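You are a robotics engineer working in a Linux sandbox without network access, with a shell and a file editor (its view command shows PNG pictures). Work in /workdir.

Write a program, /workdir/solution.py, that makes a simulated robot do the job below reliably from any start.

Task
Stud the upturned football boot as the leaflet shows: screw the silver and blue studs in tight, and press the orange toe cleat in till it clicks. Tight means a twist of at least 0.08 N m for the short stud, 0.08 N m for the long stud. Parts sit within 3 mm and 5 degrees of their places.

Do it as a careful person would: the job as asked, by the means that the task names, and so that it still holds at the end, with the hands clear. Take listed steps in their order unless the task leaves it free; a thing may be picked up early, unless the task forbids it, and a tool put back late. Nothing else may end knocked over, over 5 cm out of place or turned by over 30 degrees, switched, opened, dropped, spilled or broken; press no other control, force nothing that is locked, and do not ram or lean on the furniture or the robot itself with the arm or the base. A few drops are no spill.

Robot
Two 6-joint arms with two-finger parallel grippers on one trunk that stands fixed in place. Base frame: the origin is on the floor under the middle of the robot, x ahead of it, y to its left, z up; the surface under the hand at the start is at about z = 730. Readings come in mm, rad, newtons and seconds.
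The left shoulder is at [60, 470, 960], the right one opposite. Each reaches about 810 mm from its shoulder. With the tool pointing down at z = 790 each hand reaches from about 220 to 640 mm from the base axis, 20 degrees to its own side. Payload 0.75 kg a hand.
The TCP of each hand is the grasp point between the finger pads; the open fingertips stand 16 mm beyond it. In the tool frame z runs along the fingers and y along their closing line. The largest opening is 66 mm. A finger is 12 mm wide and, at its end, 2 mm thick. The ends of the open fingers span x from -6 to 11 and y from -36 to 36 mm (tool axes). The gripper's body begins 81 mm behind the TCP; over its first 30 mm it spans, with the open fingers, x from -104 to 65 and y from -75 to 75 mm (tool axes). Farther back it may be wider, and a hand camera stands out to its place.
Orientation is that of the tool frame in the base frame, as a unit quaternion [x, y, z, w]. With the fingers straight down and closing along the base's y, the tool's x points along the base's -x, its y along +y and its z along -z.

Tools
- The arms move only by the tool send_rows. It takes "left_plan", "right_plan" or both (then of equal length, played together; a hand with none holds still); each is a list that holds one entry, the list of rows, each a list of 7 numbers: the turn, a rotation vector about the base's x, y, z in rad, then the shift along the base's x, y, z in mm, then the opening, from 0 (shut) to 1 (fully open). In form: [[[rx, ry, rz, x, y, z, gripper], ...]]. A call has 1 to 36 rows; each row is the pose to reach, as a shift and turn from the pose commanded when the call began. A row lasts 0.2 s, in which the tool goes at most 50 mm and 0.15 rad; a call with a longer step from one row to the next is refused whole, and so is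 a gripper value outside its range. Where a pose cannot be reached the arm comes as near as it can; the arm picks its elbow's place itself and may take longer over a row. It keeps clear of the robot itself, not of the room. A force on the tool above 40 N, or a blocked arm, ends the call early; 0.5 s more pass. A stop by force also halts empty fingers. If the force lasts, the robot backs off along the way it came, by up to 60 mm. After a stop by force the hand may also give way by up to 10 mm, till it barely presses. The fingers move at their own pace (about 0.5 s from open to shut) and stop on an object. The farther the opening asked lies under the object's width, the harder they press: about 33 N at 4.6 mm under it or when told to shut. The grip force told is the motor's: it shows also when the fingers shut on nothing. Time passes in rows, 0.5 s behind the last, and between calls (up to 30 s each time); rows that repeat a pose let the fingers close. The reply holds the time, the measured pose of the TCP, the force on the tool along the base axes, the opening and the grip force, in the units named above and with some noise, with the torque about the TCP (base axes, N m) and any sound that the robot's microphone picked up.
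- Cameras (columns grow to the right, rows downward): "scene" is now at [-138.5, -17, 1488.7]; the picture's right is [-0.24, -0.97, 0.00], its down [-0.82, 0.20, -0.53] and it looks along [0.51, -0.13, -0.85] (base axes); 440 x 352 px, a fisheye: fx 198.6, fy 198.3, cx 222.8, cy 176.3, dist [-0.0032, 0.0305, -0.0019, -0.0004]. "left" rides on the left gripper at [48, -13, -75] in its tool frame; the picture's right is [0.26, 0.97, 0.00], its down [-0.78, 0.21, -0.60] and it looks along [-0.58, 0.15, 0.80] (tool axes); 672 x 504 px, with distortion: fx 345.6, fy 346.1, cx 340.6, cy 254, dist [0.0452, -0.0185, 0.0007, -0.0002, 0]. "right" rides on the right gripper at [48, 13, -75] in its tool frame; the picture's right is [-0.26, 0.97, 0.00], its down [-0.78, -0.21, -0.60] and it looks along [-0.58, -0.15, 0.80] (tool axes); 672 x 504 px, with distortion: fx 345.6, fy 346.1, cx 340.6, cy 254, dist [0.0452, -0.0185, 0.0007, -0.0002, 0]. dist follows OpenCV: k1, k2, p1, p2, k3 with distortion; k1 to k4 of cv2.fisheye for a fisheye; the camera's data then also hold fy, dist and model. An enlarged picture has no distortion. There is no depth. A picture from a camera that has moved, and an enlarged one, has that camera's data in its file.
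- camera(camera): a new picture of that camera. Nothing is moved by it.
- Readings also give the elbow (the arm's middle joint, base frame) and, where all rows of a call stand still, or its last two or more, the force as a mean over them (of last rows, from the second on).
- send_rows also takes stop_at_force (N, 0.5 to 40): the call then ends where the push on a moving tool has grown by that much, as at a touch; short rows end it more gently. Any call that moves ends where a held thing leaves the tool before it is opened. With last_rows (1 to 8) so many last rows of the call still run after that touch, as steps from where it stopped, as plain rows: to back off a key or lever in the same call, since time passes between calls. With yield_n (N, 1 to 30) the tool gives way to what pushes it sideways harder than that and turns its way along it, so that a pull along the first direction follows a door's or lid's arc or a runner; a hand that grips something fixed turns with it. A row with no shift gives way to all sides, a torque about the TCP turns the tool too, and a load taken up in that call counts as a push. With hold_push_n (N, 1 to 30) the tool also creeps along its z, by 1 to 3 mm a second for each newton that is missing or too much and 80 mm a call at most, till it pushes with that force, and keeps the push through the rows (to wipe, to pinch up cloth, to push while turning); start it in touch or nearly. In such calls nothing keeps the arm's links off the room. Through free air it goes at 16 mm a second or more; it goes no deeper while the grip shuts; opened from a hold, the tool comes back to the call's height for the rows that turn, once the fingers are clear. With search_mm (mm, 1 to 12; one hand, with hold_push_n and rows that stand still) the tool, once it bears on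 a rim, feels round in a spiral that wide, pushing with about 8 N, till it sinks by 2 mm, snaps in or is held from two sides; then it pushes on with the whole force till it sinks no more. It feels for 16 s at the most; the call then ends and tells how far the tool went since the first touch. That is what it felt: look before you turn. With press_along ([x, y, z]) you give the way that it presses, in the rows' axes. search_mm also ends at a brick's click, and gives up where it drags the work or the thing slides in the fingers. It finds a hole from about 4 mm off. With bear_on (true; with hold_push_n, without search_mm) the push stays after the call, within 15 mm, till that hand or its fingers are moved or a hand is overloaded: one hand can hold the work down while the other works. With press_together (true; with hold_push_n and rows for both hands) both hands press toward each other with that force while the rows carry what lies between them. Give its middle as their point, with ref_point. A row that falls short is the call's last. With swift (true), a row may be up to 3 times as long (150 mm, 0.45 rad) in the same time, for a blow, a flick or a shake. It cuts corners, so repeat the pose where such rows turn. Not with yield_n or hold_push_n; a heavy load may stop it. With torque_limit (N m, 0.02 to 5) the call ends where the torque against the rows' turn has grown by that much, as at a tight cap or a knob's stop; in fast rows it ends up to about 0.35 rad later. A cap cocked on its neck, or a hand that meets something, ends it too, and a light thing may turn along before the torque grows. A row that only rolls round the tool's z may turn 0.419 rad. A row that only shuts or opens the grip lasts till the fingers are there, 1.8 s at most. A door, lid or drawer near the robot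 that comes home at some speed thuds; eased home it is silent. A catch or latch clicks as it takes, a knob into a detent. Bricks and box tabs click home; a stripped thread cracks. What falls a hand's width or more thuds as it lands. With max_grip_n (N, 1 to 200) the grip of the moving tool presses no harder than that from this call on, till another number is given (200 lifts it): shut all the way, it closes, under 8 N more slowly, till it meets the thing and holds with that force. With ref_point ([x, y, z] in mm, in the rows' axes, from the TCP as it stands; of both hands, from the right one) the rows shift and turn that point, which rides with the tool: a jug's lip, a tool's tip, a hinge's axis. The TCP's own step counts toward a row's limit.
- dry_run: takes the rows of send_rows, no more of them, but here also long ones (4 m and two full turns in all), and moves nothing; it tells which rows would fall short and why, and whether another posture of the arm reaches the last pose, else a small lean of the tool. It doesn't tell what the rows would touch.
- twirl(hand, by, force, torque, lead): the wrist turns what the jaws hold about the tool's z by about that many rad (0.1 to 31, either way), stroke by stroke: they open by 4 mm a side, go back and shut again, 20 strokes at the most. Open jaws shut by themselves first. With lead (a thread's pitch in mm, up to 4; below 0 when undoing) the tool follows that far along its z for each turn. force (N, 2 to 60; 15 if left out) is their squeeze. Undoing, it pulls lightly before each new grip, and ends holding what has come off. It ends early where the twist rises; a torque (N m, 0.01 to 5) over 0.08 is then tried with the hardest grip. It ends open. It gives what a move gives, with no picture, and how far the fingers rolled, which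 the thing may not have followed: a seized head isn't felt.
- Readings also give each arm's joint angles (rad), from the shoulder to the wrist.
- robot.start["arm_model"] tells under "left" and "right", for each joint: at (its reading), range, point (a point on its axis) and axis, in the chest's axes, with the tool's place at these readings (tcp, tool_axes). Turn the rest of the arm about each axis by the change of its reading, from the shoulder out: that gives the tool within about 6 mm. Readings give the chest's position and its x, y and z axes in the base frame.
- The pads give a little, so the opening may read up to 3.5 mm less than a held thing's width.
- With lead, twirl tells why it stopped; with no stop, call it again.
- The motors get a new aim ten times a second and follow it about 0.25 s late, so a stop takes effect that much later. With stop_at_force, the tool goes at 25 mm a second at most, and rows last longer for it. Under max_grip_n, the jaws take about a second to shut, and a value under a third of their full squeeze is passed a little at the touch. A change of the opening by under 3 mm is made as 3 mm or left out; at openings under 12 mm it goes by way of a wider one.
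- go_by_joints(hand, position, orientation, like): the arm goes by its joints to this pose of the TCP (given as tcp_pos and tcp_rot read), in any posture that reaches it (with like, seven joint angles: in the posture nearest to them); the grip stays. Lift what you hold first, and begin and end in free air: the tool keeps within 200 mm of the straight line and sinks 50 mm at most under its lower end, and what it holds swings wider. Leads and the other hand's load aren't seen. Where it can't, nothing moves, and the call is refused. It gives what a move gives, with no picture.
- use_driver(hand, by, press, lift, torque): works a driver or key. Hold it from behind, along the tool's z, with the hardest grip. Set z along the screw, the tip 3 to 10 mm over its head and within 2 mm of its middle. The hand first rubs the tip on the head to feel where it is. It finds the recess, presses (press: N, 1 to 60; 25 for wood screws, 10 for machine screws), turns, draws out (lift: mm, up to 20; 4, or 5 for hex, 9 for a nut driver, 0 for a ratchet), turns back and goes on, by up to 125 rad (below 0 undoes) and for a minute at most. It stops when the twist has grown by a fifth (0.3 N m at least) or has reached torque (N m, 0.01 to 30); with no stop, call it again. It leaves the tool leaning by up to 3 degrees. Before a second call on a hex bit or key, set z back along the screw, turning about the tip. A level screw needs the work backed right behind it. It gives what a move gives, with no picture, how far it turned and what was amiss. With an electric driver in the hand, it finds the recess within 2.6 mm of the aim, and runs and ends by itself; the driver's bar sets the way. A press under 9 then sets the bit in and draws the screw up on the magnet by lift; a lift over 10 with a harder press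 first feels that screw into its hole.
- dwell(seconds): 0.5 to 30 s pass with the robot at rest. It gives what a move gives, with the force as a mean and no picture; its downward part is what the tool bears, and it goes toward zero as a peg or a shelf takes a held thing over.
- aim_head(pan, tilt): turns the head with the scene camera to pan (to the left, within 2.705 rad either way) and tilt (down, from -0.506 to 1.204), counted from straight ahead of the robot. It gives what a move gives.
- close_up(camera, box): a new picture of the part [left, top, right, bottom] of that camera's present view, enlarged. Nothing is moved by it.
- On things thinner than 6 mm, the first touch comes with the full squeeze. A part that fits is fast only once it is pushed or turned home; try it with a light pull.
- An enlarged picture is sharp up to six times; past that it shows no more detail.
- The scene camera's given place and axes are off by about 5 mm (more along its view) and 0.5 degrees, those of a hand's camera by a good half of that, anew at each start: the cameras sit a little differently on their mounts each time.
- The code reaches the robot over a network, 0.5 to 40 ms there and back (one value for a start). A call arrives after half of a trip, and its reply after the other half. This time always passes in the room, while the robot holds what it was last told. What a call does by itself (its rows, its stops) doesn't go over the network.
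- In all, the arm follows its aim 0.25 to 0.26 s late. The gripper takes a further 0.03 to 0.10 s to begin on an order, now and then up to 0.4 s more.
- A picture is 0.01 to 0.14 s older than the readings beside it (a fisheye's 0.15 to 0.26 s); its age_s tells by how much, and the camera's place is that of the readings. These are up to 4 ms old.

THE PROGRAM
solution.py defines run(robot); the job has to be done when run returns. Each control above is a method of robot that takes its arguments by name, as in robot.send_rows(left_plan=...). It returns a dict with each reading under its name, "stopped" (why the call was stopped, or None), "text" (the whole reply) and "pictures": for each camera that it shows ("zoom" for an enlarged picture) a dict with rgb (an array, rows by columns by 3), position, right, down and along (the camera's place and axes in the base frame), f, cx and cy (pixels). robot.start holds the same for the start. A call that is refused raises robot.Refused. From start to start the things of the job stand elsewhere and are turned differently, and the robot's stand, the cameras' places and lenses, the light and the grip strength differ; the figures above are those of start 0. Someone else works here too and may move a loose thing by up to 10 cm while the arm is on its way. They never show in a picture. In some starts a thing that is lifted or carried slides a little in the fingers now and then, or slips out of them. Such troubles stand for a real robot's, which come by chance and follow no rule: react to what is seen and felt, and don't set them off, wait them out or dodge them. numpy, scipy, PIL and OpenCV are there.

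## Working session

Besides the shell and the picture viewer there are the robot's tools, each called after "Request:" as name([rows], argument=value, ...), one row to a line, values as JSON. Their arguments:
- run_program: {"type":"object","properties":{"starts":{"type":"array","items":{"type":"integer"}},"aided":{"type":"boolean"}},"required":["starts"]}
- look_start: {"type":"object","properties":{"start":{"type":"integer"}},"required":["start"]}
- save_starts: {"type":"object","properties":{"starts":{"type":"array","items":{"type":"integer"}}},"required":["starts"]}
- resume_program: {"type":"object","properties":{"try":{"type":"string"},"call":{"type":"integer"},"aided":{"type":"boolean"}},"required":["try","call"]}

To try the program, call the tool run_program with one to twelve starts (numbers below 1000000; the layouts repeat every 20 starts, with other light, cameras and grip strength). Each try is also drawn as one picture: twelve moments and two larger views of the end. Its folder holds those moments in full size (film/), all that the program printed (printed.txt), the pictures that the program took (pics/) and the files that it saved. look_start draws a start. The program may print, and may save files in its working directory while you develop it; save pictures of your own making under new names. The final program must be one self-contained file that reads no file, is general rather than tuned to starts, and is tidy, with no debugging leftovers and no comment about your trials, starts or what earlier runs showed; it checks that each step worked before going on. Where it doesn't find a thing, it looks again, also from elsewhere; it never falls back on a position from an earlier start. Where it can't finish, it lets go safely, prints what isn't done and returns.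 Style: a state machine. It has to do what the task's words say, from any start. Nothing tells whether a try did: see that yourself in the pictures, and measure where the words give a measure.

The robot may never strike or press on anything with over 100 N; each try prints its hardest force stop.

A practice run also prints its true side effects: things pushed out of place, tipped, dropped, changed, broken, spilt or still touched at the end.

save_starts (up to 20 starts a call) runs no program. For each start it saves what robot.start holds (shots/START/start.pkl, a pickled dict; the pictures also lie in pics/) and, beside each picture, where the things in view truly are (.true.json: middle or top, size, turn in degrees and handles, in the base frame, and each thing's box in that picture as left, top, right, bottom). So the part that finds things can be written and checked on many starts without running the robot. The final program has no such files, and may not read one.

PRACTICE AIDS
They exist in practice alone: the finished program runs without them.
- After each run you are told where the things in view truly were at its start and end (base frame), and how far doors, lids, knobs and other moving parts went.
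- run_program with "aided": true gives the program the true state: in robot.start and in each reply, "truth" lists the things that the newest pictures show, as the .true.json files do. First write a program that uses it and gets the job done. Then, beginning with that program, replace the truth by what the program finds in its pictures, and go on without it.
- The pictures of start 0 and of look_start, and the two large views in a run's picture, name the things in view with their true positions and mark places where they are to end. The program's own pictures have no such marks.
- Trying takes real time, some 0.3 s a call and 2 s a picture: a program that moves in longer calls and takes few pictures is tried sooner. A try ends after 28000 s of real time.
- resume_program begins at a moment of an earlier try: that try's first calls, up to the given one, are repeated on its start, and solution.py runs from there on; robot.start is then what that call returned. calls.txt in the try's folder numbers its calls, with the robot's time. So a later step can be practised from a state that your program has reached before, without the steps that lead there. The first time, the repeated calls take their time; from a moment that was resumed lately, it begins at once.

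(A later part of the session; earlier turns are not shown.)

```bash
cd /workdir; cat src/d_job.py
```

```text
# ---------------------------------------------------------------- the job

# Points on the outside of the gripper's body and camera, in the tool frame.
BODY = np.array([(x, y, z) for x in (-104, -60, -20, 20, 65) for y in (-75, -25, 25, 75) for z in (-81, -120)], float)
TILTS = range(28, 53, 3)  # with more tilt the camera comes down on the rack
# Heights of the fingertips over a part's shoulder: low to carry it, clear of the boss to turn or press it.
CARRY_HEIGHT, TURN_HEIGHT, PRESS_HEIGHT = 1.5, 2.8, 4.0
LOOSE = 28.0  # an opening that clears the hexagon's corners and the boss
ENTRY = {"short": 5.3, "long": 5.3, "cleat": 2.0}  # the gap under a part that is merely set in its socket
PITCH = 1.0
STROKE = 60.0
ATTEMPTS = 8  # at one part


def hover(point, R):
    """A place from which the hand comes down on the point, clear of studs in the sole."""
    return point + 55 * UP - 45 * np.cross(R[:, 1], UP)


def comfort(hand, stops):
    """How far the arm keeps from its limits and singular postures at the (point, R) stops."""
    least = math.inf
    for point, R in stops:
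        q = hand.solve(point, R)
        if q is None:
            return -math.inf
        least = min(least, 1.5 - q[1], q[2] - 0.25, 3.2 - abs(q[3]), q[4], 3.2 - abs(q[5]))
    return least


def measure(view, kind, pose, radius, turns=(), spread=(4, 4, 4, 0.06, 0.06, 0.2), cover=None):
    """The part's pose near the expected one, as it is or turned, or None if it is not to be seen."""
    p, R = pose
    seeds = [pose, seek_part(view, kind, p, [R], radius, cover)[1]]
    if turns:
        seeds.append(seek_part(view, kind, p, [R @ turn for turn in turns], radius, cover)[1])
    share, pose = max((fit_part(view, kind, seed, spread, cover) for seed in seeds), key=lambda fit: fit[0])
    return pose if share > 0.45 else None


def any_yaw(kind):
    return [spin(yaw) for yaw in (np.arange(-30, 30, 7.5) if kind in STUDS else (0,))]


def any_lean():
    return [rot(np.radians([a, b, 0])) for a in range(-15, 16, 5) for b in range(-15, 16, 5)]


class Job:
    """The state machine: each state does one step, checks it and returns the next state."""

    def __init__(self, robot):
        self.robot = robot
        self.hands = [Hand(robot, "left"), Hand(robot, "right")]
        self.hand = self.hands[0]  # the one at work; the other is parked
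        self.sockets, self.calibrated = None, False
        self.todo = list(range(len(SOLE)))
        self.standing = {}  # sockets that may hold a part which is not fast yet, and its way still to go
        self.part = None  # pose of the part to be picked
        self.source = None  # the socket that it waits in, if any
        self.target = None  # the socket that it is carried to
        self.grasp = self.approach = None  # tool orientations for taking it and for setting it in
        self.held = None  # its pose in the tool frame
        self.failures = 0

    @property
    def kind(self):
        return TAKES[self.todo[0]]

    def run(self):
        state = self.find_boot
        while state and self.failures < ATTEMPTS + 3:
            try:
                state = state()
            except (Trouble, self.robot.Refused) as trouble:
                print(f"{state.__name__}: {trouble}")
                self.failures += 1
                state = self.recover if self.failures < ATTEMPTS else self.give_up
        undone = ", ".join(NAMES[TAKES[socket]] for socket in self.todo)
        print(f"Not done: {undone}." if undone else "The boot is studded.")

    # ---- states

    def find_boot(self):
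        for hand in self.hands:
            hand.park()
        for view in self.boot_views():
            self.sockets = find_sockets(view)
            if self.sockets is not None:
                return self.calibrate
        raise Trouble("the boot is not to be seen")

    def calibrate(self):
        for hand in self.hands:
            self.use(hand)
            hand.calibrate(self.sockets)
        self.calibrated, self.failures = True, 0
        return self.choose

    def choose(self):
        if not self.todo:
            return self.finish
        if self.todo[0] in self.standing:
            return self.screw if self.kind in STUDS else self.press
        return self.take_over if self.standing else self.find_part

    def find_part(self):
        self.source = None
        for hand, point in self.viewpoints():
            self.use(hand)
            hand.travel(point, leaning(0, 0), opening=FULL_OPENING)
            view = hand.look()
            blobs = [blob for blob in find_blobs(view, self.kind) if self.in_play(blob, view)]
            for blob in sorted(blobs[:6], key=lambda blob: blob[0]):
                self.part = self.recognise(blob)
                if self.part and self.plan_grasp():
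                    return self.pick
        raise Trouble(f"no {NAMES[self.kind]} found that can be picked up")

    def take_over(self):
        """Hands a stud that waits in a nearer socket over to the arm that reaches its own."""
        self.source = next(iter(self.standing))
        self.part = self.inspect(self.source, self.stance(self.todo[0])[0])
        if not self.plan_grasp():
            raise Trouble("the waiting stud cannot be taken on")
        return self.pick

    def pick(self):
        hand, R = self.hand, self.grasp
        hand.travel(self.way_in(self.part[0], R), R, opening=LOOSE + 4)
        for height, radius in ((32, 10), (13, 5)):
            hand.move(self.part[0] + height * UP, R)
            self.part = self.see_part(self.part, radius, any_yaw(self.kind))
        grip = self.part[0] + CARRY_HEIGHT * UP
        hand.settle(grip + 8 * UP, R, across=2, height=4)
        hand.move(grip + UP, R, step=5)
        hand.settle(grip, R, height=1)
        self.shut()
        self.held = (self.part[0] - hand.p) @ hand.R, hand.R.T @ spin(hand.azimuth())
        hand.move(hand.point() + 25 * UP, hand.R, step=5)
        self.see_held(5)
        self.standing.pop(self.source, None)
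        hand.move(self.way_in(self.part[0], R), R)
        return self.insert

    def insert(self):
        hand, top = self.hand, self.sockets[self.target]
        hand.travel(hover(top, self.approach), self.approach)
        self.see_held(5)
        self.standing[self.target] = ENTRY[self.kind]
        hand.move(top + 22 * UP, self.upright(), self.held[0], step=15)
        for _ in range(5):
            hand.settle(top + 15 * UP, self.upright(), self.held[0], across=2, height=3)
            top = self.see_socket(top)
            hand.settle(top + 14 * UP, self.upright(), self.held[0], across=0.7, height=5)
            mouth = top + (ENTRY[self.kind] + 0.5) * UP
            hand.nudge(mouth - hand.point(self.held[0]), np.zeros(3), self.held[0], rows=6)
            hand.bear(1.5, hand.q, self.held[0])
            if self.in_socket(self.see_held(4)[1], top, 1.2):
                return self.release
            hand.move(hand.point() + 9 * UP, hand.R, step=5)
        raise Trouble(f"the {NAMES[self.kind]} does not find its socket")

    def release(self):
        pose = self.held_pose()
        self.let_go()
        if not self.in_socket(self.see_part(pose, 3), self.sockets[self.target], 2.5):
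            raise Trouble(f"the {NAMES[self.kind]} did not stay in its socket")
        self.withdraw()
        return self.choose

    def screw(self):
        socket = self.todo[0]
        hand, tilt = self.stance(socket)
        pose, top = self.inspect(socket, hand), self.sockets[socket]
        middle, advance = hand.toward(top), PITCH * STROKE / 360
        for _ in range(16):
            first = middle + 10 + wrap(bearing(pose[1][:, 0]) - middle - 10, STROKE)
            hand.move(pose[0] + (TURN_HEIGHT + 1) * UP, leaning(first, tilt), step=6)
            # The count of strokes tells the way to go more exactly than a picture, which only bounds it.
            gap = pose[0][2] - top[2]
            way = np.clip(self.standing[socket], gap - 1.1, gap + 0.5)
            strokes = min(10, int((way - 0.45) / advance))
            if strokes > 0:
                self.standing[socket] = way - strokes * advance
                pose = self.run_down(pose, first, middle - STROKE / 2, tilt, strokes)
                if gap - (pose[0][2] - top[2]) < strokes * advance - 1.3:
                    raise Trouble("the stud does not go down")
            else:
                pose, tight = self.tighten(pose, first, min(middle - STROKE / 2, first - 20), tilt)
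                if tight:
                    return self.tick_off
        raise Trouble("the stud does not come tight")

    def press(self):
        socket = self.todo[0]
        hand, tilt = self.stance(socket)
        pose, top = self.inspect(socket, hand), self.sockets[socket]
        grip, R = pose[0] + PRESS_HEIGHT * UP, leaning(hand.toward(top), tilt)
        hand.move(grip + UP, R, step=6)
        hand.settle(grip, R, height=1)
        self.shut()
        q, axis = hand.q, (pose[0] - hand.p) @ hand.R
        for force in range(3, 28, 3):
            hand.bear(force, q, axis)
            clicked = any(sound in hand.reply["text"] for sound in ("snap", "click"))
            if clicked:
                break
        hand.bear(1, hand.q, axis)
        self.let_go()
        if self.see_part(pose, 3)[0][2] - top[2] > (1.6 if clicked else 0.8):
            raise Trouble("the cleat has not gone home")
        return self.tick_off

    def tick_off(self):
        del self.standing[self.todo.pop(0)]
        self.failures = 0
        self.withdraw()
        return self.choose

    def recover(self):
        if not self.calibrated:
            return self.find_boot
        if not self.holding() or self.has_found_socket():
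            self.let_go()
        self.withdraw()
        self.hand.jump(self.hand.q)
        if not self.held:
            return self.choose
        self.approach = spin(6 * self.failures * (-1) ** self.failures) @ self.approach  # another view each time
        return self.insert

    def give_up(self):
        """Sets a part that is still in the fingers down where it was taken."""
        hand = self.hand
        if self.holding() and not self.in_socket(self.held_pose(), self.sockets[self.target], 1.2):
            self.withdraw()
            hand.travel(self.way_in(self.part[0], self.grasp), self.grasp)
            hand.move(self.part[0] + 14 * UP, self.grasp, self.held[0])
            hand.settle(self.part[0] + 11 * UP, self.grasp, self.held[0], across=0.7, height=2.5)
            hand.move(self.part[0] + UP, self.grasp, self.held[0], step=3)
        self.let_go()
        return self.finish

    def finish(self):
        if self.calibrated:
            self.withdraw()
        self.hand.park()
        return None

    # ---- looking

    def scene(self, pan=0.0):
        self.robot.aim_head(pan=pan, tilt=0.75)
        return View(self.robot.close_up(camera="scene", box=[140, 112, 300, 240])["pictures"]["zoom"])

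    def boot_views(self):
        for pan in (0.0, 0.3, -0.3):
            yield self.scene(pan)
        for hand in self.hands:
            self.use(hand)
            hand.travel(np.array([380.0, 100.0 * hand.side, 1010.0]), leaning(-20 * hand.side, 10))
            yield hand.look()

    def viewpoints(self):
        """Hands and places to look from: over what the head sees, then all over the bench."""
        self.hand.park()
        view = self.scene()
        spots = [blob for blob in find_blobs(view, self.kind) if self.in_play(blob, view)][:4]
        spots += [np.array([x, y, 0.0]) for y in (280, -280, 100, -100) for x in (560, 400)]
        for spot in spots:
            hand = self.hands[0 if spot[1] > 0 else 1]
            for back in (0.2, 0.3, 0.4):
                point = spot + back * (hand.chain.points[1] - spot) * [1, 0.3, 0]
                point[2] = self.sockets[0, 2] + 70
                if comfort(hand, [(point, leaning(0, 0))]) > 0.3:
                    yield hand, point
                    break

    def in_play(self, blob, view):
        """Whether a blob is within an arm's reach and not a piece of the boot."""
        reach = min(np.linalg.norm(blob - hand.chain.points[1]) for hand in self.hands)
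        sight = blob + np.outer(np.linspace(0, 1, 60), view.eye - blob)
        return reach < 740 and self.boot_distance(sight[sight[:, 2] > TABLE + 55]) > 0

    def boot_distance(self, points):
        """Least distance of the points from a box round the boot and its studs."""
        heel = self.sockets[4:6].mean(0)
        along = unit(self.sockets[:2].mean(0) - heel)
        local = (points - heel) @ np.column_stack([along, np.cross(UP, along), UP])
        return np.linalg.norm(local - np.clip(local, [-42, -50, -200], [245, 50, 20]), axis=1).min()

    def recognise(self, blob):
        """The pose of the part that a blob is, or None."""
        view = self.hand.look(blob, 5)
        sight = blob - view.eye
        tries = [seek_part(view, self.kind, view.eye + sight * (z - view.eye[2]) / sight[2] - 8 * UP,
                           any_yaw(self.kind), 10) for z in TABLE + np.array([14, 28, 42])]
        fits = [fit_part(view, self.kind, pose, (10, 10, 10, 0.1, 0.1, 0.2)) for score, pose in tries if score > 0.3]
        share, pose = max(fits, key=lambda fit: fit[0], default=(0, None))
        return pose if share > 0.55 and kind_by_colour(view, pose) == self.kind else None

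    def see_part(self, pose, radius, turns=()):
        view = self.hand.look(pose[0] + 4 * UP)
        pose = measure(view, self.kind, pose, radius, turns)
        if not pose:
            raise Trouble(f"the {NAMES[self.kind]} is not where it was")
        return pose

    def see_held(self, radius):
        """Measures anew how the part sits in the fingers."""
        hand, expected = self.hand, self.held_pose()
        view = hand.look(expected[0] - 4 * UP, 2.4)
        pose = measure(view, self.kind, expected, radius, any_lean()) if self.gripping() else None
        if not pose:
            raise Trouble(f"the {NAMES[self.kind]} is not in the fingers as it was")
        self.held = (pose[0] - hand.p) @ hand.R, hand.R.T @ pose[1]
        return view, pose

    def see_socket(self, top):
        """Measures the held part and the empty socket under it in one picture."""
        view, pose = self.see_held(4)
        boss = measure(view, "boss", (top, np.eye(3)), 3, spread=(1, 1, 0.5, 0.01, 0.01, 0.01),
                       cover=outline(view, self.kind, pose))
        if not boss:
            raise Trouble("the socket is not to be seen")
        return boss[0]

    def inspect(self, socket, hand):
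        """Brings the hand over a socket and measures the part in it, if need be from other sides."""
        self.use(hand)
        top, tilt = self.sockets[socket], self.stance(socket, [hand])[1]
        turns = [leaning(hand.toward(top) + a, tilt) for a in (0, 20, -20)]
        hand.travel(hover(top, turns[0]), turns[0], opening=LOOSE)
        for R in turns:
            hand.move(top + 28 * UP, R)
            pose = measure(hand.look(top + 6 * UP), self.kind, (top + 3 * UP, np.eye(3)), 5, any_yaw(self.kind))
            if pose and self.in_socket(pose, top, 2.5):
                return pose
        if not pose:
            del self.standing[socket]
        raise Trouble(f"no {NAMES[self.kind]} sits in the socket")

    def in_socket(self, pose, top, across):
        offset = pose[0] - top
        return math.hypot(*offset[:2]) < across and offset[2] < ENTRY[self.kind] + 1.2 and slant(pose[1]) < 4

    def has_found_socket(self):
        """Whether the held part is in its socket already."""
        top = self.sockets[self.target]
        return np.linalg.norm(self.held_pose()[0] - top) < 12 and self.in_socket(self.see_held(4)[1], top, 1.4)

    def held_pose(self):
        return self.hand.point(self.held[0]), self.hand.R @ self.held[1]

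    def gripping(self):
        return self.hand.opening < 1 and FLATS - 3 < self.hand.width < 2 * HEX_RADIUS

    def holding(self):
        return self.held is not None and self.gripping()

    # ---- planning

    def stance(self, socket, hands=None):
        """The hand and the tilt that make a whole stroke round the socket most easily."""
        top = self.sockets[socket]

        def ease(choice):
            hand, tilt = choice
            return comfort(hand, [(top + 6 * UP, leaning(hand.toward(top) + a, tilt)) for a in (-40, 0, 40)])

        return max(((hand, tilt) for hand in hands or self.hands for tilt in TILTS), key=ease)

    def way_in(self, point, R):
        above = hover(point, R)
        above[2] = self.sockets[0, 2] + 60
        return above

    def plan_grasp(self):
        """Chooses how to take the part and where to: its own socket, or else one to wait in."""
        hand, (point, turn) = self.hand, self.part
        step = STROKE if self.kind in STUDS else 20
        first = hand.toward(point) + wrap(bearing(turn[:, 0]) - hand.toward(point), step)
        azimuths = [first + a for a in np.arange(-60, 61, step)]

        def taking(R):
            clear = self.source is not None or self.boot_distance(point + (BODY - TIP) @ R.T) > 5
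            stops = [(point, R), (point + 30 * UP, R), (self.way_in(point, R), R)]
            return comfort(hand, stops) if clear else -math.inf

        for socket in (s for s in self.todo if TAKES[s] == self.kind and s not in self.standing):
            top, options = self.sockets[socket], []
            for tilt in TILTS:
                take = max(((taking(leaning(a, tilt)), a) for a in azimuths))
                turns = [leaning(hand.toward(top) + a, tilt) for a in (0, -15, 15)]
                give = max((comfort(hand, [(top + 6 * UP, R), (top + 26 * UP, R), (hover(top, R), R)]), i)
                           for i, R in enumerate(turns))
                options.append((min(take[0], give[0]), leaning(take[1], tilt), turns[give[1]]))
            ease, self.grasp, self.approach = max(options, key=lambda option: option[0])
            if ease > 0.15:
                self.target = socket
                return True
        return False

    def upright(self):
        """The orientation near the planned one in which the held part stands upright."""
        axis = self.approach @ self.held[1][:, 2]
        return rot(unit(np.cross(axis, UP)) * math.acos(min(1.0, axis[2]))) @ self.approach

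    # ---- handling

    def use(self, hand):
        if hand is not self.hand:
            self.hand.park()
            self.hand = hand

    def shut(self):
        self.hand.fingers(0.0)
        if not self.gripping():
            raise Trouble(f"the fingers shut to {self.hand.width} mm, not on the {NAMES[self.kind]}")

    def let_go(self):
        self.held = None
        self.hand.fingers(max(self.hand.opening, LOOSE))

    def withdraw(self):
        hand = self.hand
        if hand.point()[2] < self.sockets[0, 2] + 45:
            hand.nudge(24 * UP, np.zeros(3), TIP, rows=3)
            hand.move(self.way_in(hand.point(), hand.R), hand.R)

    def arc(self, point, first, last, tilt, lift=0.0):
        """Joint path on which the fingertips stay at the point while the hand swings round it."""
        shares = np.linspace(0, 1, math.ceil(abs(last - first) / 7.6) + 1)[1:]
        return [self.hand.joints(point + lift * math.sin(math.pi * s) * UP, leaning(first + (last - first) * s, tilt))
                for s in shares]

    def run_down(self, pose, first, last, tilt, strokes):
        """Screws the stud in by so many strokes of gripping, swinging, opening and swinging back."""
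        hand, grip = self.hand, pose[0] + TURN_HEIGHT * UP
        for _ in range(strokes):
            hand.settle(grip, leaning(first, tilt), across=1.8, height=1.6)
            turn = self.arc(hand.point(), first, last, tilt)
            grip = grip - UP * PITCH * (first - last) / 360
            first = last + STROKE
            back = self.arc(grip, last, first, tilt, 2.0)
            start, end = hand.neutral(hand.q), hand.neutral(turn[-1])
            hand.send([(start, LOOSE)] + [(aim, 0.0) for aim in [start, *hand.plan(turn, hand.q, start), end]]
                      + [(aim, LOOSE) for aim in [end, *hand.plan(back, turn[-1], end)]])
            hand.learn(back[-1], 0.4)
        return self.see_part((grip - TURN_HEIGHT * UP, spin(first)), 3, any_yaw(self.kind))

    def tighten(self, pose, first, last, tilt):
        """One stroke in short steps. A stud that stays behind and spreads the fingers is tight."""
        hand = self.hand
        hand.settle(pose[0] + TURN_HEIGHT * UP, leaning(first, tilt), across=1.5, height=1.0)
        self.shut()
        point, width = hand.point(), hand.width
        stops = np.linspace(first, last, math.ceil((first - last) / 13) + 1)
        for start, end in zip(stops, stops[1:]):
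            hand.follow(self.arc(point, start, end, tilt), rate=0)
            if hand.width > width + 0.5:
                break
        spread, azimuth = hand.width > width + 0.5, hand.azimuth()
        self.let_go()
        pose = self.see_part((pose[0], spin(end)), 3, any_yaw(self.kind))
        return pose, spread and abs(wrap(bearing(pose[1][:, 0]) - azimuth, STROKE)) > 3


def run(robot):
    Job(robot).run()
```

```bash
cd /workdir; cat dev/hooks.py; cat dev/full.py; cat dev/shares.py; cat dev/tight.py
```

```text
# ================= dev hooks
import pickle
np.set_printoptions(precision=2, suppress=True, linewidth=200)
LOG = []
_look = Hand.look
def look(self, point=None, zoom=3):
    v = _look(self, point, zoom); keep(v, self.name, self); return v
def keep(v, name, hand=None):
    v.tag = 'v%03d' % len(LOG); cv2.imwrite(v.tag + '.jpg', v.rgb[:, :, ::-1], [cv2.IMWRITE_JPEG_QUALITY, 97])
    LOG.append(dict(tag=v.tag, hand=name, eye=v.eye, R=v.R, f=v.f, centre=v.centre, dist=v.dist, p=hand and hand.p, Rt=hand and hand.R, t=hand and hand.reply['t'], w=hand and hand.width))
    pickle.dump(LOG, open('log.pkl', 'wb'))
Hand.look = look
def truth(r, *names):
    return [(t['name'], t['centre'], t['yaw'], t['tilt']) for t in r.get('truth', []) if any(n in t['name'] for n in names or ('stud', 'cleat'))]
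OUT = open('trace.txt', 'w')
def say(*a): print(*a, file=OUT, flush=True)
def desc(pose): return pose and '%s yaw %.1f lean %s' % (pose[0].round(2), bearing(pose[1][:, 0]), np.degrees(pose[1][:2, 2]).round(1))
JOB = []
if 'Job' in globals():
    def traced(name):
        f = getattr(Job, name)
        def g(self):
            JOB[:] = [self]; say('== %s todo %s %s t%.0f call %d' % (name, self.todo[:1], self.hand.name, max(h.reply['t'] for h in self.hands), CALLS[0])); checkpoint(self, name); return f(self)
        g.__name__ = name; setattr(Job, name, g)
    STATES = 'find_boot calibrate find_part take_over pick insert release screw press recover give_up finish'.split()
    _scene = Job.scene
    def scene(self, pan=0.0):
        v = _scene(self, pan); keep(v, 'scene'); return v
    Job.scene = scene
    _seek, _fit = seek_part, fit_part
    SC = [0]
    def seek_part(*a, **k):
        r = _seek(*a, **k); SC.append(r[0]); return r
    FITS = []
    def fit_part(*a, **k):
        FITS.append(_fit(*a, **k)); return FITS[-1]
    def report(view, kind):
        if not FITS: return
        share, pose = max(FITS, key=lambda f: f[0]); J = JOB[0]; h = J.hand
        near = min(J.sockets, key=lambda s: np.linalg.norm(s - pose[0]))
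        say('   ', view.tag, kind, 'score %.2f share %.2f' % (max(SC), share), desc(pose), '| K-S', (h.point() - pose[0]).round(1), 'S-B', (pose[0] - near).round(2) if np.linalg.norm(pose[0] - near) < 30 else '', 'w', h.width); SC[:] = [0]; FITS[:] = []
        LOG[-1].setdefault('fits', []).append((kind, pose))
    _measure = measure
    def measure(view, kind, *a, **k):
        r = _measure(view, kind, *a, **k); report(view, kind); return r
    _recognise = Job.recognise
    def recognise(self, blob):
        r = _recognise(self, blob); report(type('V', (), dict(tag=LOG[-1]['tag'])), self.kind); return r
    Job.recognise = recognise
    _plan = Job.plan_grasp
    def plan_grasp(self):
        r = _plan(self); f = lambda R: 'az %.0f tilt %.0f' % (bearing(np.cross(R[:, 1], UP)), math.degrees(math.acos(-R[2, 2])))
        say('    plan', r, self.target, *((f(self.grasp), f(self.approach)) if r else ())); return r
    Job.plan_grasp = plan_grasp
    _settle = Hand.settle
    def settle(self, point, R, local=TIP, across=1.2, height=1.2):
        n = len(DATA); e0 = self.point(local) - point
        try: _settle(self, point, R, local, across, height)
        finally: say('      settle', e0.round(1), len(DATA) - n, (self.point(local) - point).round(1), (self.lag[:, 1:3]*1e3).round(0).ravel())
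    Hand.settle = settle
    _tighten = Job.tighten
    def tighten(self, pose, first, last, tilt):
        n = len(DATA); r = _tighten(self, pose, first, last, tilt)
        say('    tighten', r[1], 'w', [d['w'] for d in DATA[n:] if d['w'] < 22], 'mz', [d['m'][2] for d in DATA[n:] if d['w'] < 22]); return r
    Job.tighten = tighten
    DATA = []; _read = Hand.read
    def read(self, reply):
        new = reply is not getattr(self, 'reply', None); _read(self, reply)
        if not new: return
        notes = [l for l in reply.get('text', '').split('\n') if not l.startswith(('t:', 'left_', 'right_', 'chest', 'head', 'left joints allow', 'right joints allow', 'stops so far'))]
        if notes and hasattr(self, 'aim'): say('    !! t%.1f' % reply['t'], notes, 'K', self.point().round(0), 'w', self.width, 'f', reply[self.name + '_ft_force'])
    Hand.read = read
    _send = Hand.send
    def send(self, steps, **k):
        try: _send(self, steps, **k)
        finally: DATA.append(dict(hand=self.name, t=self.reply['t'], q=self.q, aim=self.aim, f=self.reply[self.name + '_ft_force'], m=self.reply[self.name + '_moment'], w=self.width, K=self.point(), ff=self.reply[self.name + '_finger_force']))
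    Hand.send = send
    CALLS = [0]; RESUME = None
    class Proxy:
        def __init__(self, robot): self._r = robot
        def __getattr__(self, k):
            f = getattr(self._r, k)
            if k in ('start', 'Refused'): return f
            def g(*a, **kw):
                CALLS[0] += 1; return f(*a, **kw)
            return g
    def checkpoint(job, name):
        def plain(o): return {k: v for k, v in o.__dict__.items() if k not in ('robot', 'hands', 'hand', 'chain', 'lens', 'reply')}
        hands = [(plain(h), h.chain.__dict__, {k: v for k, v in h.lens.__dict__.items() if k not in ('rgb', 'smooth')}, {k: v for k, v in h.reply.items() if k != 'pictures'}) for h in job.hands]
        pickle.dump((name, CALLS[0], plain(job), job.hands.index(job.hand), hands), open('ck_%d_%s.pkl' % (CALLS[0], name), 'wb'))
    def restore(robot):
        import base64
        name, CALLS[0], d, i, hands = pickle.loads(base64.b64decode(RESUME))
        job = Job.__new__(Job); job.__dict__.update(DEFAULTS); job.__dict__.update(d); job.robot = robot; job.hands = []
        for hd, cd, ld, reply in hands:
            h = Hand.__new__(Hand); h.__dict__.update(HAND_DEFAULTS); h.__dict__.update(hd); h.robot = robot; h.reply = reply
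            h.chain = Chain.__new__(Chain); h.chain.__dict__.update(cd); h.lens = View.__new__(View); h.lens.__dict__.update(ld); job.hands.append(h)
        job.hand = job.hands[i]
        first = [getattr(job, name)]
        def find_boot():
            del job.find_boot; return first[0]
        job.find_boot = find_boot
        return job
    DEFAULTS = {}; HAND_DEFAULTS = {}
    def run(robot):
        for n in STATES:
            if hasattr(Job, n): traced(n)
        robot = Proxy(robot)
        try: (restore(robot) if RESUME else Job(robot)).run()
        finally:
            pickle.dump(DATA, open('data.pkl', 'wb')); pickle.dump(LOG, open('log.pkl', 'wb')); pickle.dump({k: v for k, v in robot.start.items() if k not in ('pictures', 'truth')}, open('start.pkl', 'wb'))
            for h in JOB[0].hands: say(h.name, np.degrees(h.errors[:6]).round(1), h.errors[6:9].round(1), h.errors[12:].round(1), h.misfit.round(1))

import re,glob,sys,collections,numpy as np
S=collections.defaultdict(list)
for run in sorted(glob.glob(sys.argv[1])):
    st=None; best={}
    for l in open(run+'/trace.txt'):
        if l.startswith('=='): st=l.split()[1]
        m=re.match(r'\s+(v\d+) (\w+) score ([\d.]+) share ([\d.]+).* w ([\d.]+)',l)
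        if m:
            k=(m[1],m[2]); o=best.get(k,(0,0))
            best[k]=(max(o[0],float(m[4])),max(o[1],float(m[3])),st,float(m[5])<19)
    for (tag,kind),(sh,sc,st,held) in best.items():
        if st!='find_part': S[(kind,'held' if held and kind!='boss' else st)].append((sh,sc,run[5:],tag))
for k,l in sorted(S.items()):
    l.sort(); a=np.array([x[:2] for x in l]); print(k,len(l),'share',np.percentile(a[:,0],[0,1,10,50]).round(2),'score',np.percentile(a[:,1],[0,1,50]).round(2),[x[2:] for x in l[:2]])
import re,sys,glob,numpy as np
peak=[];rest=[]
for run in sorted(glob.glob(sys.argv[1])):
    T=open(run+'/trace.txt').read(); out=[]; prev=[]
    for l in T.split('\n'):
        if l.startswith('== pick'): prev=[]
        m=re.match(r'\s+tighten (\w+) w (\[.*?\]) mz (\[.*?\])',l)
        if m:
            w,mz=eval(m[2]),eval(m[3]); prev.append(mz)
            if m[1]=='True':
                out.append('%d:%.2f/%.1f'%(len(prev),max(max(p) for p in prev),w[-1]-w[0])); peak.append(max(max(p) for p in prev))
            else: rest+=mz[1:3]
    print(run[5:],' '.join(out),'snap' if 'snap' in T else 'NO SNAP','CRACK' if 'crack' in T else '','THUD' if 'thud' in T else '')
print('peak',np.percentile(peak,[0,5,50,100]),'free',np.percentile(rest,[5,50,95]))
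```

```bash
cd /workdir; python dev/shares.py 'runs/025_*'; python dev/shares.py 'runs/024_*'; grep -h -A4 '^== screw' runs/025_*/trace.txt | grep 'share 0\.[0-4]' | head -30
```

```text
('boss', 'insert') 49 share [0.61 0.61 0.71 0.78] score [0.56 0.56 0.77] [('025_start482190', 'v094'), ('025_start482190', 'v136')]
('cleat', 'held') 36 share [0.61 0.62 0.69 0.78] score [0.59 0.59 0.67] [('025_start300001', 'v130'), ('025_start12036', 'v131')]
('cleat', 'pick') 12 share [0.87 0.87 0.88 0.94] score [0.84 0.84 0.86] [('025_start300001', 'v126'), ('025_start482190', 'v131')]
('cleat', 'press') 30 share [0. 0. 0. 0.] score [0.09 0.09 0.24] [('025_start118226', 'v135'), ('025_start482190', 'v121')]
('cleat', 'release') 6 share [0.87 0.87 0.88 0.91] score [0.79 0.79 0.83] [('025_start300001', 'v133'), ('025_start482190', 'v138')]
('long', 'held') 80 share [0.55 0.57 0.6  0.68] score [0.56 0.56 0.68] [('025_start12036', 'v090'), ('025_start300001', 'v089')]
('long', 'pick') 36 share [0.72 0.73 0.76 0.82] score [0.68 0.68 0.74] [('025_start482190', 'v113'), ('025_start482190', 'v090')]
('long', 'release') 18 share [0.66 0.67 0.74 0.82] score [0.55 0.56 0.7 ] [('025_start482190', 'v119'), ('025_start118226', 'v117')]
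('long', 'screw') 48 share [0.07 0.07 0.09 0.12] score [0.08 0.08 0.23] [('025_start300001', 'v104'), ('025_start118226', 'v098')]
('long', 'take_over') 6 share [0.87 0.87 0.87 0.88] score [0.75 0.75 0.77] [('025_start118226', 'v110'), ('025_start482190', 'v097')]
('short', 'held') 133 share [0.56 0.58 0.63 0.7 ] score [0.28 0.35 0.53] [('025_start12036', 'v057'), ('025_start300001', 'v041')]
('short', 'pick') 48 share [0.74 0.74 0.76 0.8 ] score [0.54 0.55 0.66] [('025_start12036', 'v055'), ('025_start118226', 'v065')]
('short', 'release') 24 share [0.72 0.72 0.73 0.76] score [0.37 0.37 0.61] [('025_start118226', 'v034'), ('025_start12036', 'v063')]
('short', 'screw') 96 share [0.07 0.07 0.1  0.14] score [0.1  0.12 0.21] [('025_start300001', 'v034'), ('025_start12036', 'v066')]
('boss', 'insert') 96 share [0.56 0.63 0.72 0.78] score [0.52 0.57 0.78] [('024_start482190', 'v084'), ('024_start559931', 'v095')]
('cleat', 'held') 55 share [0.35 0.36 0.4  0.77] score [0.37 0.38 0.65] [('024_start482190', 'v096'), ('024_start482190', 'v103')]
('cleat', 'pick') 26 share [0.89 0.89 0.9  0.94] score [0.84 0.84 0.87] [('024_start482190', 'v094'), ('024_start482190', 'v093')]
('cleat', 'press') 22 share [0.84 0.84 0.85 0.9 ] score [0.77 0.77 0.81] [('024_start250888', 'v101'), ('024_start559931', 'v098')]
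('cleat', 'release') 11 share [0.87 0.87 0.89 0.92] score [0.78 0.78 0.82] [('024_start193754', 'v121'), ('024_start118226', 'v114')]
('long', 'held') 144 share [0.49 0.54 0.61 0.69] score [0.52 0.59 0.68] [('024_start12036', 'v086'), ('024_start118226', 'v099')]
('long', 'pick') 72 share [0.73 0.73 0.77 0.82] score [0.67 0.68 0.75] [('024_start845613', 'v144'), ('024_start482190', 'v063')]
('long', 'release') 36 share [0.72 0.73 0.76 0.82] score [0.58 0.59 0.69] [('024_start482190', 'v076'), ('024_start559931', 'v086')]
('long', 'take_over') 12 share [0.83 0.83 0.84 0.86] score [0.74 0.74 0.78] [('024_start118226', 'v084'), ('024_start12036', 'v073')]
('short', 'held') 192 share [0.46 0.51 0.61 0.69] score [0.21 0.28 0.53] [('024_start12036', 'v026'), ('024_start12036', 'v046')]
('short', 'pick') 96 share [0.73 0.75 0.76 0.8 ] score [0.52 0.54 0.64] [('024_start118226', 'v068'), ('024_start250888', 'v055')]
('short', 'release') 48 share [0.67 0.67 0.72 0.76] score [0.3  0.31 0.62] [('024_start118226', 'v032'), ('024_start67309', 'v028')]
    v019 short score 0.19 share 0.15 [590.97 -63.99 863.13] yaw -0.2 lean [ 2.8 -1.5] | K-S [ 1.7  0.8 26.5] S-B [-1.1  -0.65 -0.9 ] w 28.0
    v020 short score 0.15 share 0.15 [594.71 -65.59 865.  ] yaw -9.2 lean [ 0.5 -1.5] | K-S [-2.   2.8 25.6] S-B [ 2.65 -2.25  0.97] w 28.0
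    v021 short score 0.19 share 0.17 [593.   -65.29 866.63] yaw -7.6 lean [-0.2  0.5] | K-S [-0.   2.2 26. ] S-B [ 0.93 -1.95  2.6 ] w 28.0
    v036 short score 0.19 share 0.12 [531.27 -63.94 862.19] yaw -5.1 lean [-0.6  1.5] | K-S [ 1.9 -2.2 29.7] S-B [-0.8  -0.38 -1.84] w 28.0
    v037 short score 0.18 share 0.08 [531.39 -66.23 863.79] yaw -13.9 lean [-1.3  0.6] | K-S [ 1.2  1.8 27.3] S-B [-0.67 -2.67 -0.24] w 28.0
    v038 short score 0.16 share 0.10 [530.03 -64.79 862.87] yaw 2.3 lean [-0.3  0.6] | K-S [ 1.9  1.  28.7] S-B [-2.03 -1.23 -1.16] w 28.0
    v055 short score 0.30 share 0.14 [591.11 -11.08 863.52] yaw -10.1 lean [ 3.3 -0.4] | K-S [-0.1 -0.6 25.8] S-B [-0.77  0.27 -0.51] w 28.0
    v056 short score 0.22 share 0.15 [592.84 -11.93 867.76] yaw -23.4 lean [-0.2 -1.1] | K-S [-1.8  0.3 22.5] S-B [ 0.97 -0.59  3.73] w 28.0
    v057 short score 0.21 share 0.08 [591.24 -10.72 863.64] yaw -19.7 lean [2.2 0. ] | K-S [ 0.8 -1.2 26.9] S-B [-0.63  0.63 -0.39] w 28.0
    v075 short score 0.14 share 0.13 [536.58 -12.54 861.74] yaw -11.1 lean [-0.6 -1.2] | K-S [-2.1 -2.  30. ] S-B [ 0.71 -1.   -2.29] w 27.8
    v076 short score 0.14 share 0.12 [534.08 -10.56 864.37] yaw 13.3 lean [-0.3  0.5] | K-S [ 1.5 -2.4 27.8] S-B [-1.79  0.98  0.34] w 27.8
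    v077 short score 0.18 share 0.12 [535.68 -11.79 867.54] yaw -2.2 lean [0.7 1.4] | K-S [-0.6 -0.6 25.8] S-B [-0.19 -0.24  3.51] w 27.8
    v097 long score 0.20 share 0.10 [581.72 107.81 862.2 ] yaw 19.8 lean [-0.1  0.3] | K-S [-0.5  0.8 28. ] S-B [-1.72  0.18 -1.83] w 28.0
    v098 long score 0.18 share 0.08 [583.3  107.77 867.16] yaw -0.3 lean [-0.2 -0.4] | K-S [-1.1  0.4 21.4] S-B [-0.14  0.14  3.14] w 28.0
    v099 long score 0.17 share 0.13 [582.07 107.54 862.67] yaw 4.3 lean [-2.3  0.9] | K-S [ 1.4  1.  26.5] S-B [-1.37 -0.09 -1.36] w 28.0
    v119 long score 0.22 share 0.11 [540.57 107.86 861.89] yaw 2.3 lean [-0.7  0.7] | K-S [ 0.8  1.3 30.6] S-B [-0.87  0.38 -2.14] w 28.0
    v120 long score 0.25 share 0.13 [539.15 108.92 864.44] yaw -0.8 lean [-0.9 -0.2] | K-S [ 2.4 -1.7 27.4] S-B [-2.29  1.45  0.42] w 28.0
    v121 long score 0.20 share 0.09 [540.37 107.98 862.58] yaw -1.8 lean [-0.5 -0.6] | K-S [ 0.4 -1.8 28.7] S-B [-1.07  0.51 -1.45] w 28.0
    v134 cleat score 0.14 share 0.00 [ 559.21 -104.46  867.03] yaw 0.0 lean [0. 0.] | K-S [-0.3  0.6 24.3] S-B [0. 0. 3.] w 28.0
    v135 cleat score 0.09 share 0.00 [ 559.21 -104.46  867.03] yaw 0.0 lean [0. 0.] | K-S [-0.4  0.6 23.1] S-B [0. 0. 3.] w 28.0
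    v019 short score 0.22 share 0.17 [588.83 -44.65 865.46] yaw -33.3 lean [-0.9 -2.2] | K-S [-3.6  0.8 20.5] S-B [ 1.69 -1.86  6.01] w 28.1
    v020 short score 0.16 share 0.13 [589.23 -44.77 862.35] yaw -30.6 lean [ 0.6 -1.8] | K-S [-2.7  2.3 21.2] S-B [ 2.08 -1.98  2.9 ] w 28.1
    v021 short score 0.18 share 0.18 [586.18 -43.2  859.44] yaw -21.5 lean [ 1.6 -2.3] | K-S [ 1.5 -0.3 26.7] S-B [-0.97 -0.41 -0.  ] w 28.1
    v033 short score 0.21 share 0.13 [526.15 -42.88 857.36] yaw -0.8 lean [-1.4 -0.7] | K-S [ 0.4  0.4 28.1] S-B [-0.99 -0.38 -2.09] w 28.1
    v034 short score 0.21 share 0.11 [526.81 -43.36 857.24] yaw -27.1 lean [ 0.2 -1.1] | K-S [ 0.8  1.6 27.9] S-B [-0.34 -0.85 -2.21] w 28.1
    v035 short score 0.22 share 0.12 [526.62 -42.31 856.47] yaw -26.6 lean [0.3 0.5] | K-S [ 1.5 -0.3 30.2] S-B [-0.52  0.2  -2.98] w 28.1
    v049 short score 0.21 share 0.14 [586.37   8.67 858.98] yaw 0.3 lean [-0.2  0.2] | K-S [ 2.5  0.1 27. ] S-B [-1.01 -0.54 -0.47] w 28.1
    v050 short score 0.19 share 0.16 [586.4    9.97 867.26] yaw 2.1 lean [-0.2 -2.2] | K-S [ 1.3 -0.3 19.6] S-B [-0.99  0.76  7.81] w 28.1
    v051 short score 0.18 share 0.18 [586.45   7.44 860.47] yaw 1.6 lean [-1.1 -2.8] | K-S [ 1.8  1.7 27.4] S-B [-0.94 -1.78  1.03] w 28.1
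    v065 short score 0.21 share 0.09 [529.34   7.99 859.97] yaw -0.5 lean [0.9 0.6] | K-S [ 1.5  0.9 27.4] S-B [-2.05 -1.48  0.53] w 28.1
```

```bash
cd /workdir; dev/mk full; tail -3 solution.py; ls runs | tail -3; df -h . | tail -1
```

```text
            pickle.dump(DATA, open('data.pkl', 'wb')); pickle.dump(LOG, open('log.pkl', 'wb')); pickle.dump({k: v for k, v in robot.start.items() if k not in ('pictures', 'truth')}, open('start.pkl', 'wb'))
            for h in JOB[0].hands: say(h.name, np.degrees(h.errors[:6]).round(1), h.errors[6:9].round(1), h.errors[12:].round(1), h.misfit.round(1))

025_start300002
025_start482190
025_start845613
/dev/vda        252G  6.6G   75G   9% /
```

Request:
run_program(starts=[410000,410021,410042,410063,410084,410105,410126,410147,410168,410189,410210,410231], aided=false)

```text
start 410000: the program ran to its end; ended at 1532 s after 839 calls; force stops 0; side effects: none; picture: runs/026_start410000/film.png
truly, at the start (base frame, mm): short stud middle [485.0, 255.0, 754.0], turned -90.0 degrees; short stud middle [533.0, 255.0, 754.0], turned -90.0 degrees; short stud middle [581.0, 255.0, 754.0], turned -90.0 degrees; short stud middle [629.0, 255.0, 754.0], turned -90.0 degrees; long stud middle [509.0, -215.0, 757.0], turned -90.0 degrees; long stud middle [557.0, -215.0, 757.0], turned -90.0 degrees; toe cleat middle [605.0, -215.0, 753.0], turned -90.0 degrees
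truly, at the end (base frame, mm): short stud middle [586.0, -52.0, 862.0], turned -125.0 degrees; short stud middle [530.0, 0.0, 862.0], turned -95.0 degrees; toe cleat middle [553.0, -93.0, 861.0], turned -51.0 degrees; brush middle [257.0, 675.0, 741.0], turned 2.0 degrees; laces middle [382.0, 675.0, 739.0], turned -2.0 degrees; flaking footbed middle [597.0, -530.0, 732.0], turned 0.0 degrees
The boot is studded.

start 410021: the program ran to its end; ended at 1687 s after 1013 calls; force stops 1, the hardest at 40 N; side effects: none; picture: runs/026_start410021/film.png
truly, at the start (base frame, mm): short stud middle [485.0, 255.0, 754.0], turned -90.0 degrees; short stud middle [533.0, 255.0, 754.0], turned -90.0 degrees; short stud middle [581.0, 255.0, 754.0], turned -90.0 degrees; short stud middle [629.0, 255.0, 754.0], turned -90.0 degrees; new footbed middle [572.0, -760.0, 748.0], turned 0.0 degrees; flaking footbed middle [597.0, -530.0, 732.0], turned 0.0 degrees
truly, at the end (base frame, mm): short stud middle [586.0, -52.0, 862.0], turned -145.0 degrees; short stud middle [530.0, 0.0, 862.0], turned -106.0 degrees; toe cleat middle [553.0, -93.0, 861.0], turned -56.0 degrees; flaking footbed middle [597.0, -530.0, 732.0], turned 0.0 degrees; laces middle [382.0, 675.0, 739.0], turned -2.0 degrees; brush middle [257.0, 675.0, 741.0], turned 2.0 degrees
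screw: stopped in row 5 (right hand): the force on the tool passed its limit at 40 N (the readings are from after the stop); the commanded pose is now the measured one
The boot is studded.

start 410042: the program ran to its end; ended at 1533 s after 850 calls; force stops 0; side effects: none; picture: runs/026_start410042/film.png
truly, at the start (base frame, mm): long stud middle [509.0, -215.0, 757.0], turned -90.0 degrees; long stud middle [557.0, -215.0, 757.0], turned -90.0 degrees; toe cleat middle [605.0, -215.0, 753.0], turned -90.0 degrees; brown tin middle [322.0, 770.0, 740.0], turned -105.0 degrees; brush middle [257.0, 675.0, 741.0], turned 2.0 degrees; laces middle [382.0, 675.0, 739.0], turned -2.0 degrees; black tin middle [232.0, 770.0, 740.0], turned -87.0 degrees; wipes middle [422.0, 770.0, 740.0], turned 3.0 degrees; eraser middle [492.0, 685.0, 739.0], turned -86.0 degrees
truly, at the end (base frame, mm): short stud middle [586.0, -52.0, 862.0], turned -118.0 degrees; short stud middle [530.0, 0.0, 862.0], turned -126.0 degrees; toe cleat middle [553.0, -93.0, 861.0], turned -51.0 degrees; flaking footbed middle [597.0, -530.0, 732.0], turned 0.0 degrees; laces middle [382.0, 675.0, 739.0], turned -2.0 degrees; brush middle [257.0, 675.0, 741.0], turned 2.0 degrees
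The boot is studded.

start 410063: the program ran to its end; ended at 1573 s after 884 calls; force stops 0; side effects: none; picture: runs/026_start410063/film.png
truly, at the start (base frame, mm): short stud middle [485.0, 255.0, 754.0], turned -90.0 degrees; short stud middle [533.0, 255.0, 754.0], turned -90.0 degrees; short stud middle [581.0, 255.0, 754.0], turned -90.0 degrees; short stud middle [629.0, 255.0, 754.0], turned -90.0 degrees; long stud middle [509.0, -215.0, 757.0], turned -90.0 degrees; long stud middle [557.0, -215.0, 757.0], turned -90.0 degrees; toe cleat middle [605.0, -215.0, 753.0], turned -90.0 degrees
truly, at the end (base frame, mm): short stud middle [586.0, -52.0, 862.0], turned -110.0 degrees; short stud middle [530.0, 0.0, 862.0], turned -95.0 degrees; toe cleat middle [553.0, -93.0, 861.0], turned -96.0 degrees; flaking footbed middle [597.0, -530.0, 732.0], turned 0.0 degrees; laces middle [382.0, 675.0, 739.0], turned -2.0 degrees; brush middle [257.0, 675.0, 741.0], turned 2.0 degrees
The boot is studded.

start 410084: the program ran to its end; ended at 1543 s after 848 calls; force stops 0; side effects: none; picture: runs/026_start410084/film.png
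truly, at the start (base frame, mm): short stud middle [485.0, 255.0, 754.0], turned -90.0 degrees; short stud middle [533.0, 255.0, 754.0], turned -90.0 degrees; short stud middle [581.0, 255.0, 754.0], turned -90.0 degrees; short stud middle [629.0, 255.0, 754.0], turned -90.0 degrees; long stud middle [509.0, -215.0, 757.0], turned -90.0 degrees; long stud middle [557.0, -215.0, 757.0], turned -90.0 degrees; toe cleat middle [605.0, -215.0, 753.0], turned -90.0 degrees
truly, at the end (base frame, mm): short stud middle [586.0, -52.0, 862.0], turned -96.0 degrees; short stud middle [530.0, 0.0, 862.0], turned -126.0 degrees; toe cleat middle [553.0, -93.0, 861.0], turned -98.0 degrees; flaking footbed middle [597.0, -530.0, 732.0], turned 0.0 degrees; laces middle [382.0, 675.0, 739.0], turned -2.0 degrees; brush middle [257.0, 675.0, 741.0], turned 2.0 degrees
The boot is studded.

start 410105: the program ran to its end; ended at 1589 s after 913 calls; force stops 0; side effects: none; picture: runs/026_start410105/film.png
truly, at the start (base frame, mm): long stud middle [509.0, -215.0, 757.0], turned -90.0 degrees; long stud middle [557.0, -215.0, 757.0], turned -90.0 degrees; toe cleat middle [605.0, -215.0, 753.0], turned -90.0 degrees; brown tin middle [322.0, 770.0, 740.0], turned -105.0 degrees; brush middle [257.0, 675.0, 741.0], turned 2.0 degrees; laces middle [382.0, 675.0, 739.0], turned -2.0 degrees; black tin middle [232.0, 770.0, 740.0], turned -87.0 degrees; wipes middle [422.0, 770.0, 740.0], turned 3.0 degrees; eraser middle [492.0, 685.0, 739.0], turned -86.0 degrees
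truly, at the end (base frame, mm): short stud middle [586.0, -52.0, 862.0], turned -97.0 degrees; short stud middle [530.0, 0.0, 862.0], turned -126.0 degrees; toe cleat middle [553.0, -93.0, 861.0], turned -127.0 degrees; flaking footbed middle [597.0, -530.0, 732.0], turned 0.0 degrees; laces middle [382.0, 675.0, 739.0], turned -2.0 degrees; brush middle [257.0, 675.0, 741.0], turned 2.0 degrees
screw: the fingers shut to 19.0 mm, not on the silver stud
screw: stopped in row 2 (left hand): the held thing left the tool; the commanded pose is now the measured one
The boot is studded.

start 410126: the program ran to its end; ended at 1502 s after 824 calls; force stops 0; side effects: none; picture: runs/026_start410126/film.png
truly, at the start (base frame, mm): short stud middle [485.0, 255.0, 754.0], turned -90.0 degrees; short stud middle [533.0, 255.0, 754.0], turned -90.0 degrees; short stud middle [581.0, 255.0, 754.0], turned -90.0 degrees; short stud middle [629.0, 255.0, 754.0], turned -90.0 degrees; long stud middle [509.0, -215.0, 757.0], turned -90.0 degrees; long stud middle [557.0, -215.0, 757.0], turned -90.0 degrees; toe cleat middle [605.0, -215.0, 753.0], turned -90.0 degrees
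truly, at the end (base frame, mm): short stud middle [586.0, -52.0, 862.0], turned -125.0 degrees; short stud middle [530.0, 0.0, 862.0], turned -95.0 degrees; toe cleat middle [553.0, -93.0, 861.0], turned -131.0 degrees; flaking footbed middle [597.0, -530.0, 732.0], turned 0.0 degrees; laces middle [382.0, 675.0, 739.0], turned -2.0 degrees; brush middle [257.0, 675.0, 741.0], turned 2.0 degrees
The boot is studded.

start 410147: the program ran to its end; ended at 1585 s after 886 calls; force stops 0; side effects: none; picture: runs/026_start410147/film.png
truly, at the start (base frame, mm): short stud middle [485.0, 255.0, 754.0], turned -90.0 degrees; short stud middle [533.0, 255.0, 754.0], turned -90.0 degrees; short stud middle [581.0, 255.0, 754.0], turned -90.0 degrees; short stud middle [629.0, 255.0, 754.0], turned -90.0 degrees; long stud middle [509.0, -215.0, 757.0], turned -90.0 degrees; long stud middle [557.0, -215.0, 757.0], turned -90.0 degrees; toe cleat middle [605.0, -215.0, 753.0], turned -90.0 degrees
truly, at the end (base frame, mm): short stud middle [586.0, -52.0, 862.0], turned -125.0 degrees; short stud middle [530.0, 0.0, 862.0], turned -95.0 degrees; toe cleat middle [553.0, -93.0, 861.0], turned -93.0 degrees; flaking footbed middle [597.0, -530.0, 732.0], turned 0.0 degrees; laces middle [382.0, 675.0, 739.0], turned -2.0 degrees; brush middle [257.0, 675.0, 741.0], turned 2.0 degrees
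The boot is studded.

start 410168: the program ran to its end; ended at 1542 s after 841 calls; force stops 0; side effects: none; picture: runs/026_start410168/film.png
truly, at the start (base frame, mm): short stud middle [485.0, 255.0, 754.0], turned -90.0 degrees; short stud middle [533.0, 255.0, 754.0], turned -90.0 degrees; short stud middle [581.0, 255.0, 754.0], turned -90.0 degrees; short stud middle [629.0, 255.0, 754.0], turned -90.0 degrees; new footbed middle [572.0, -760.0, 748.0], turned 0.0 degrees; flaking footbed middle [597.0, -530.0, 732.0], turned 0.0 degrees
truly, at the end (base frame, mm): short stud middle [586.0, -52.0, 862.0], turned -96.0 degrees; short stud middle [530.0, 0.0, 862.0], turned -113.0 degrees; toe cleat middle [553.0, -93.0, 861.0], turned -129.0 degrees; laces middle [382.0, 675.0, 739.0], turned -2.0 degrees; flaking footbed middle [597.0, -530.0, 732.0], turned 0.0 degrees; brush middle [257.0, 675.0, 741.0], turned 2.0 degrees
The boot is studded.

start 410189: the program ran to its end; ended at 1538 s after 862 calls; force stops 0; side effects: none; picture: runs/026_start410189/film.png
truly, at the start (base frame, mm): short stud middle [485.0, 255.0, 754.0], turned -90.0 degrees; short stud middle [533.0, 255.0, 754.0], turned -90.0 degrees; short stud middle [581.0, 255.0, 754.0], turned -90.0 degrees; short stud middle [629.0, 255.0, 754.0], turned -90.0 degrees; long stud middle [509.0, -215.0, 757.0], turned -90.0 degrees; long stud middle [557.0, -215.0, 757.0], turned -90.0 degrees; toe cleat middle [605.0, -215.0, 753.0], turned -90.0 degrees
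truly, at the end (base frame, mm): short stud middle [586.0, -52.0, 862.0], turned -97.0 degrees; short stud middle [530.0, 0.0, 862.0], turned -127.0 degrees; toe cleat middle [553.0, -93.0, 861.0], turned -128.0 degrees; flaking footbed middle [597.0, -530.0, 732.0], turned 0.0 degrees; laces middle [382.0, 675.0, 739.0], turned -2.0 degrees; brush middle [257.0, 675.0, 741.0], turned 2.0 degrees
The boot is studded.

start 410210: the program ran to its end; ended at 1610 s after 915 calls; force stops 0; side effects: none; picture: runs/026_start410210/film.png
truly, at the start (base frame, mm): brown tin middle [322.0, 770.0, 740.0], turned -105.0 degrees; brush middle [257.0, 675.0, 741.0], turned 2.0 degrees; black tin middle [232.0, 770.0, 740.0], turned -87.0 degrees; laces middle [382.0, 675.0, 739.0], turned -2.0 degrees; wipes middle [422.0, 770.0, 740.0], turned 3.0 degrees; eraser middle [492.0, 685.0, 739.0], turned -86.0 degrees; new footbed middle [572.0, -760.0, 748.0], turned 0.0 degrees; flaking footbed middle [597.0, -530.0, 732.0], turned 0.0 degrees
truly, at the end (base frame, mm): short stud middle [586.0, -52.0, 862.0], turned -111.0 degrees; short stud middle [530.0, 0.0, 862.0], turned -126.0 degrees; toe cleat middle [553.0, -93.0, 861.0], turned -54.0 degrees; flaking footbed middle [597.0, -530.0, 732.0], turned 0.0 degrees; laces middle [382.0, 675.0, 739.0], turned -2.0 degrees; brush middle [257.0, 675.0, 741.0], turned 2.0 degrees
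insert: the blue stud is not in the fingers as it was
The boot is studded.

start 410231: the program ran to its end; ended at 1563 s after 890 calls; force stops 0; side effects: none; picture: runs/026_start410231/film.png
truly, at the start (base frame, mm): short stud middle [485.0, 255.0, 754.0], turned -90.0 degrees; short stud middle [533.0, 255.0, 754.0], turned -90.0 degrees; short stud middle [581.0, 255.0, 754.0], turned -90.0 degrees; short stud middle [629.0, 255.0, 754.0], turned -90.0 degrees; long stud middle [509.0, -215.0, 757.0], turned -90.0 degrees; long stud middle [557.0, -215.0, 757.0], turned -90.0 degrees; toe cleat middle [605.0, -215.0, 753.0], turned -90.0 degrees
truly, at the end (base frame, mm): short stud middle [586.0, -52.0, 862.0], turned -111.0 degrees; short stud middle [530.0, 0.0, 862.0], turned -126.0 degrees; toe cleat middle [553.0, -93.0, 861.0], turned -129.0 degrees; flaking footbed middle [597.0, -530.0, 732.0], turned 0.0 degrees; laces middle [382.0, 675.0, 739.0], turned -2.0 degrees; brush middle [257.0, 675.0, 741.0], turned 2.0 degrees
The boot is studded.
```

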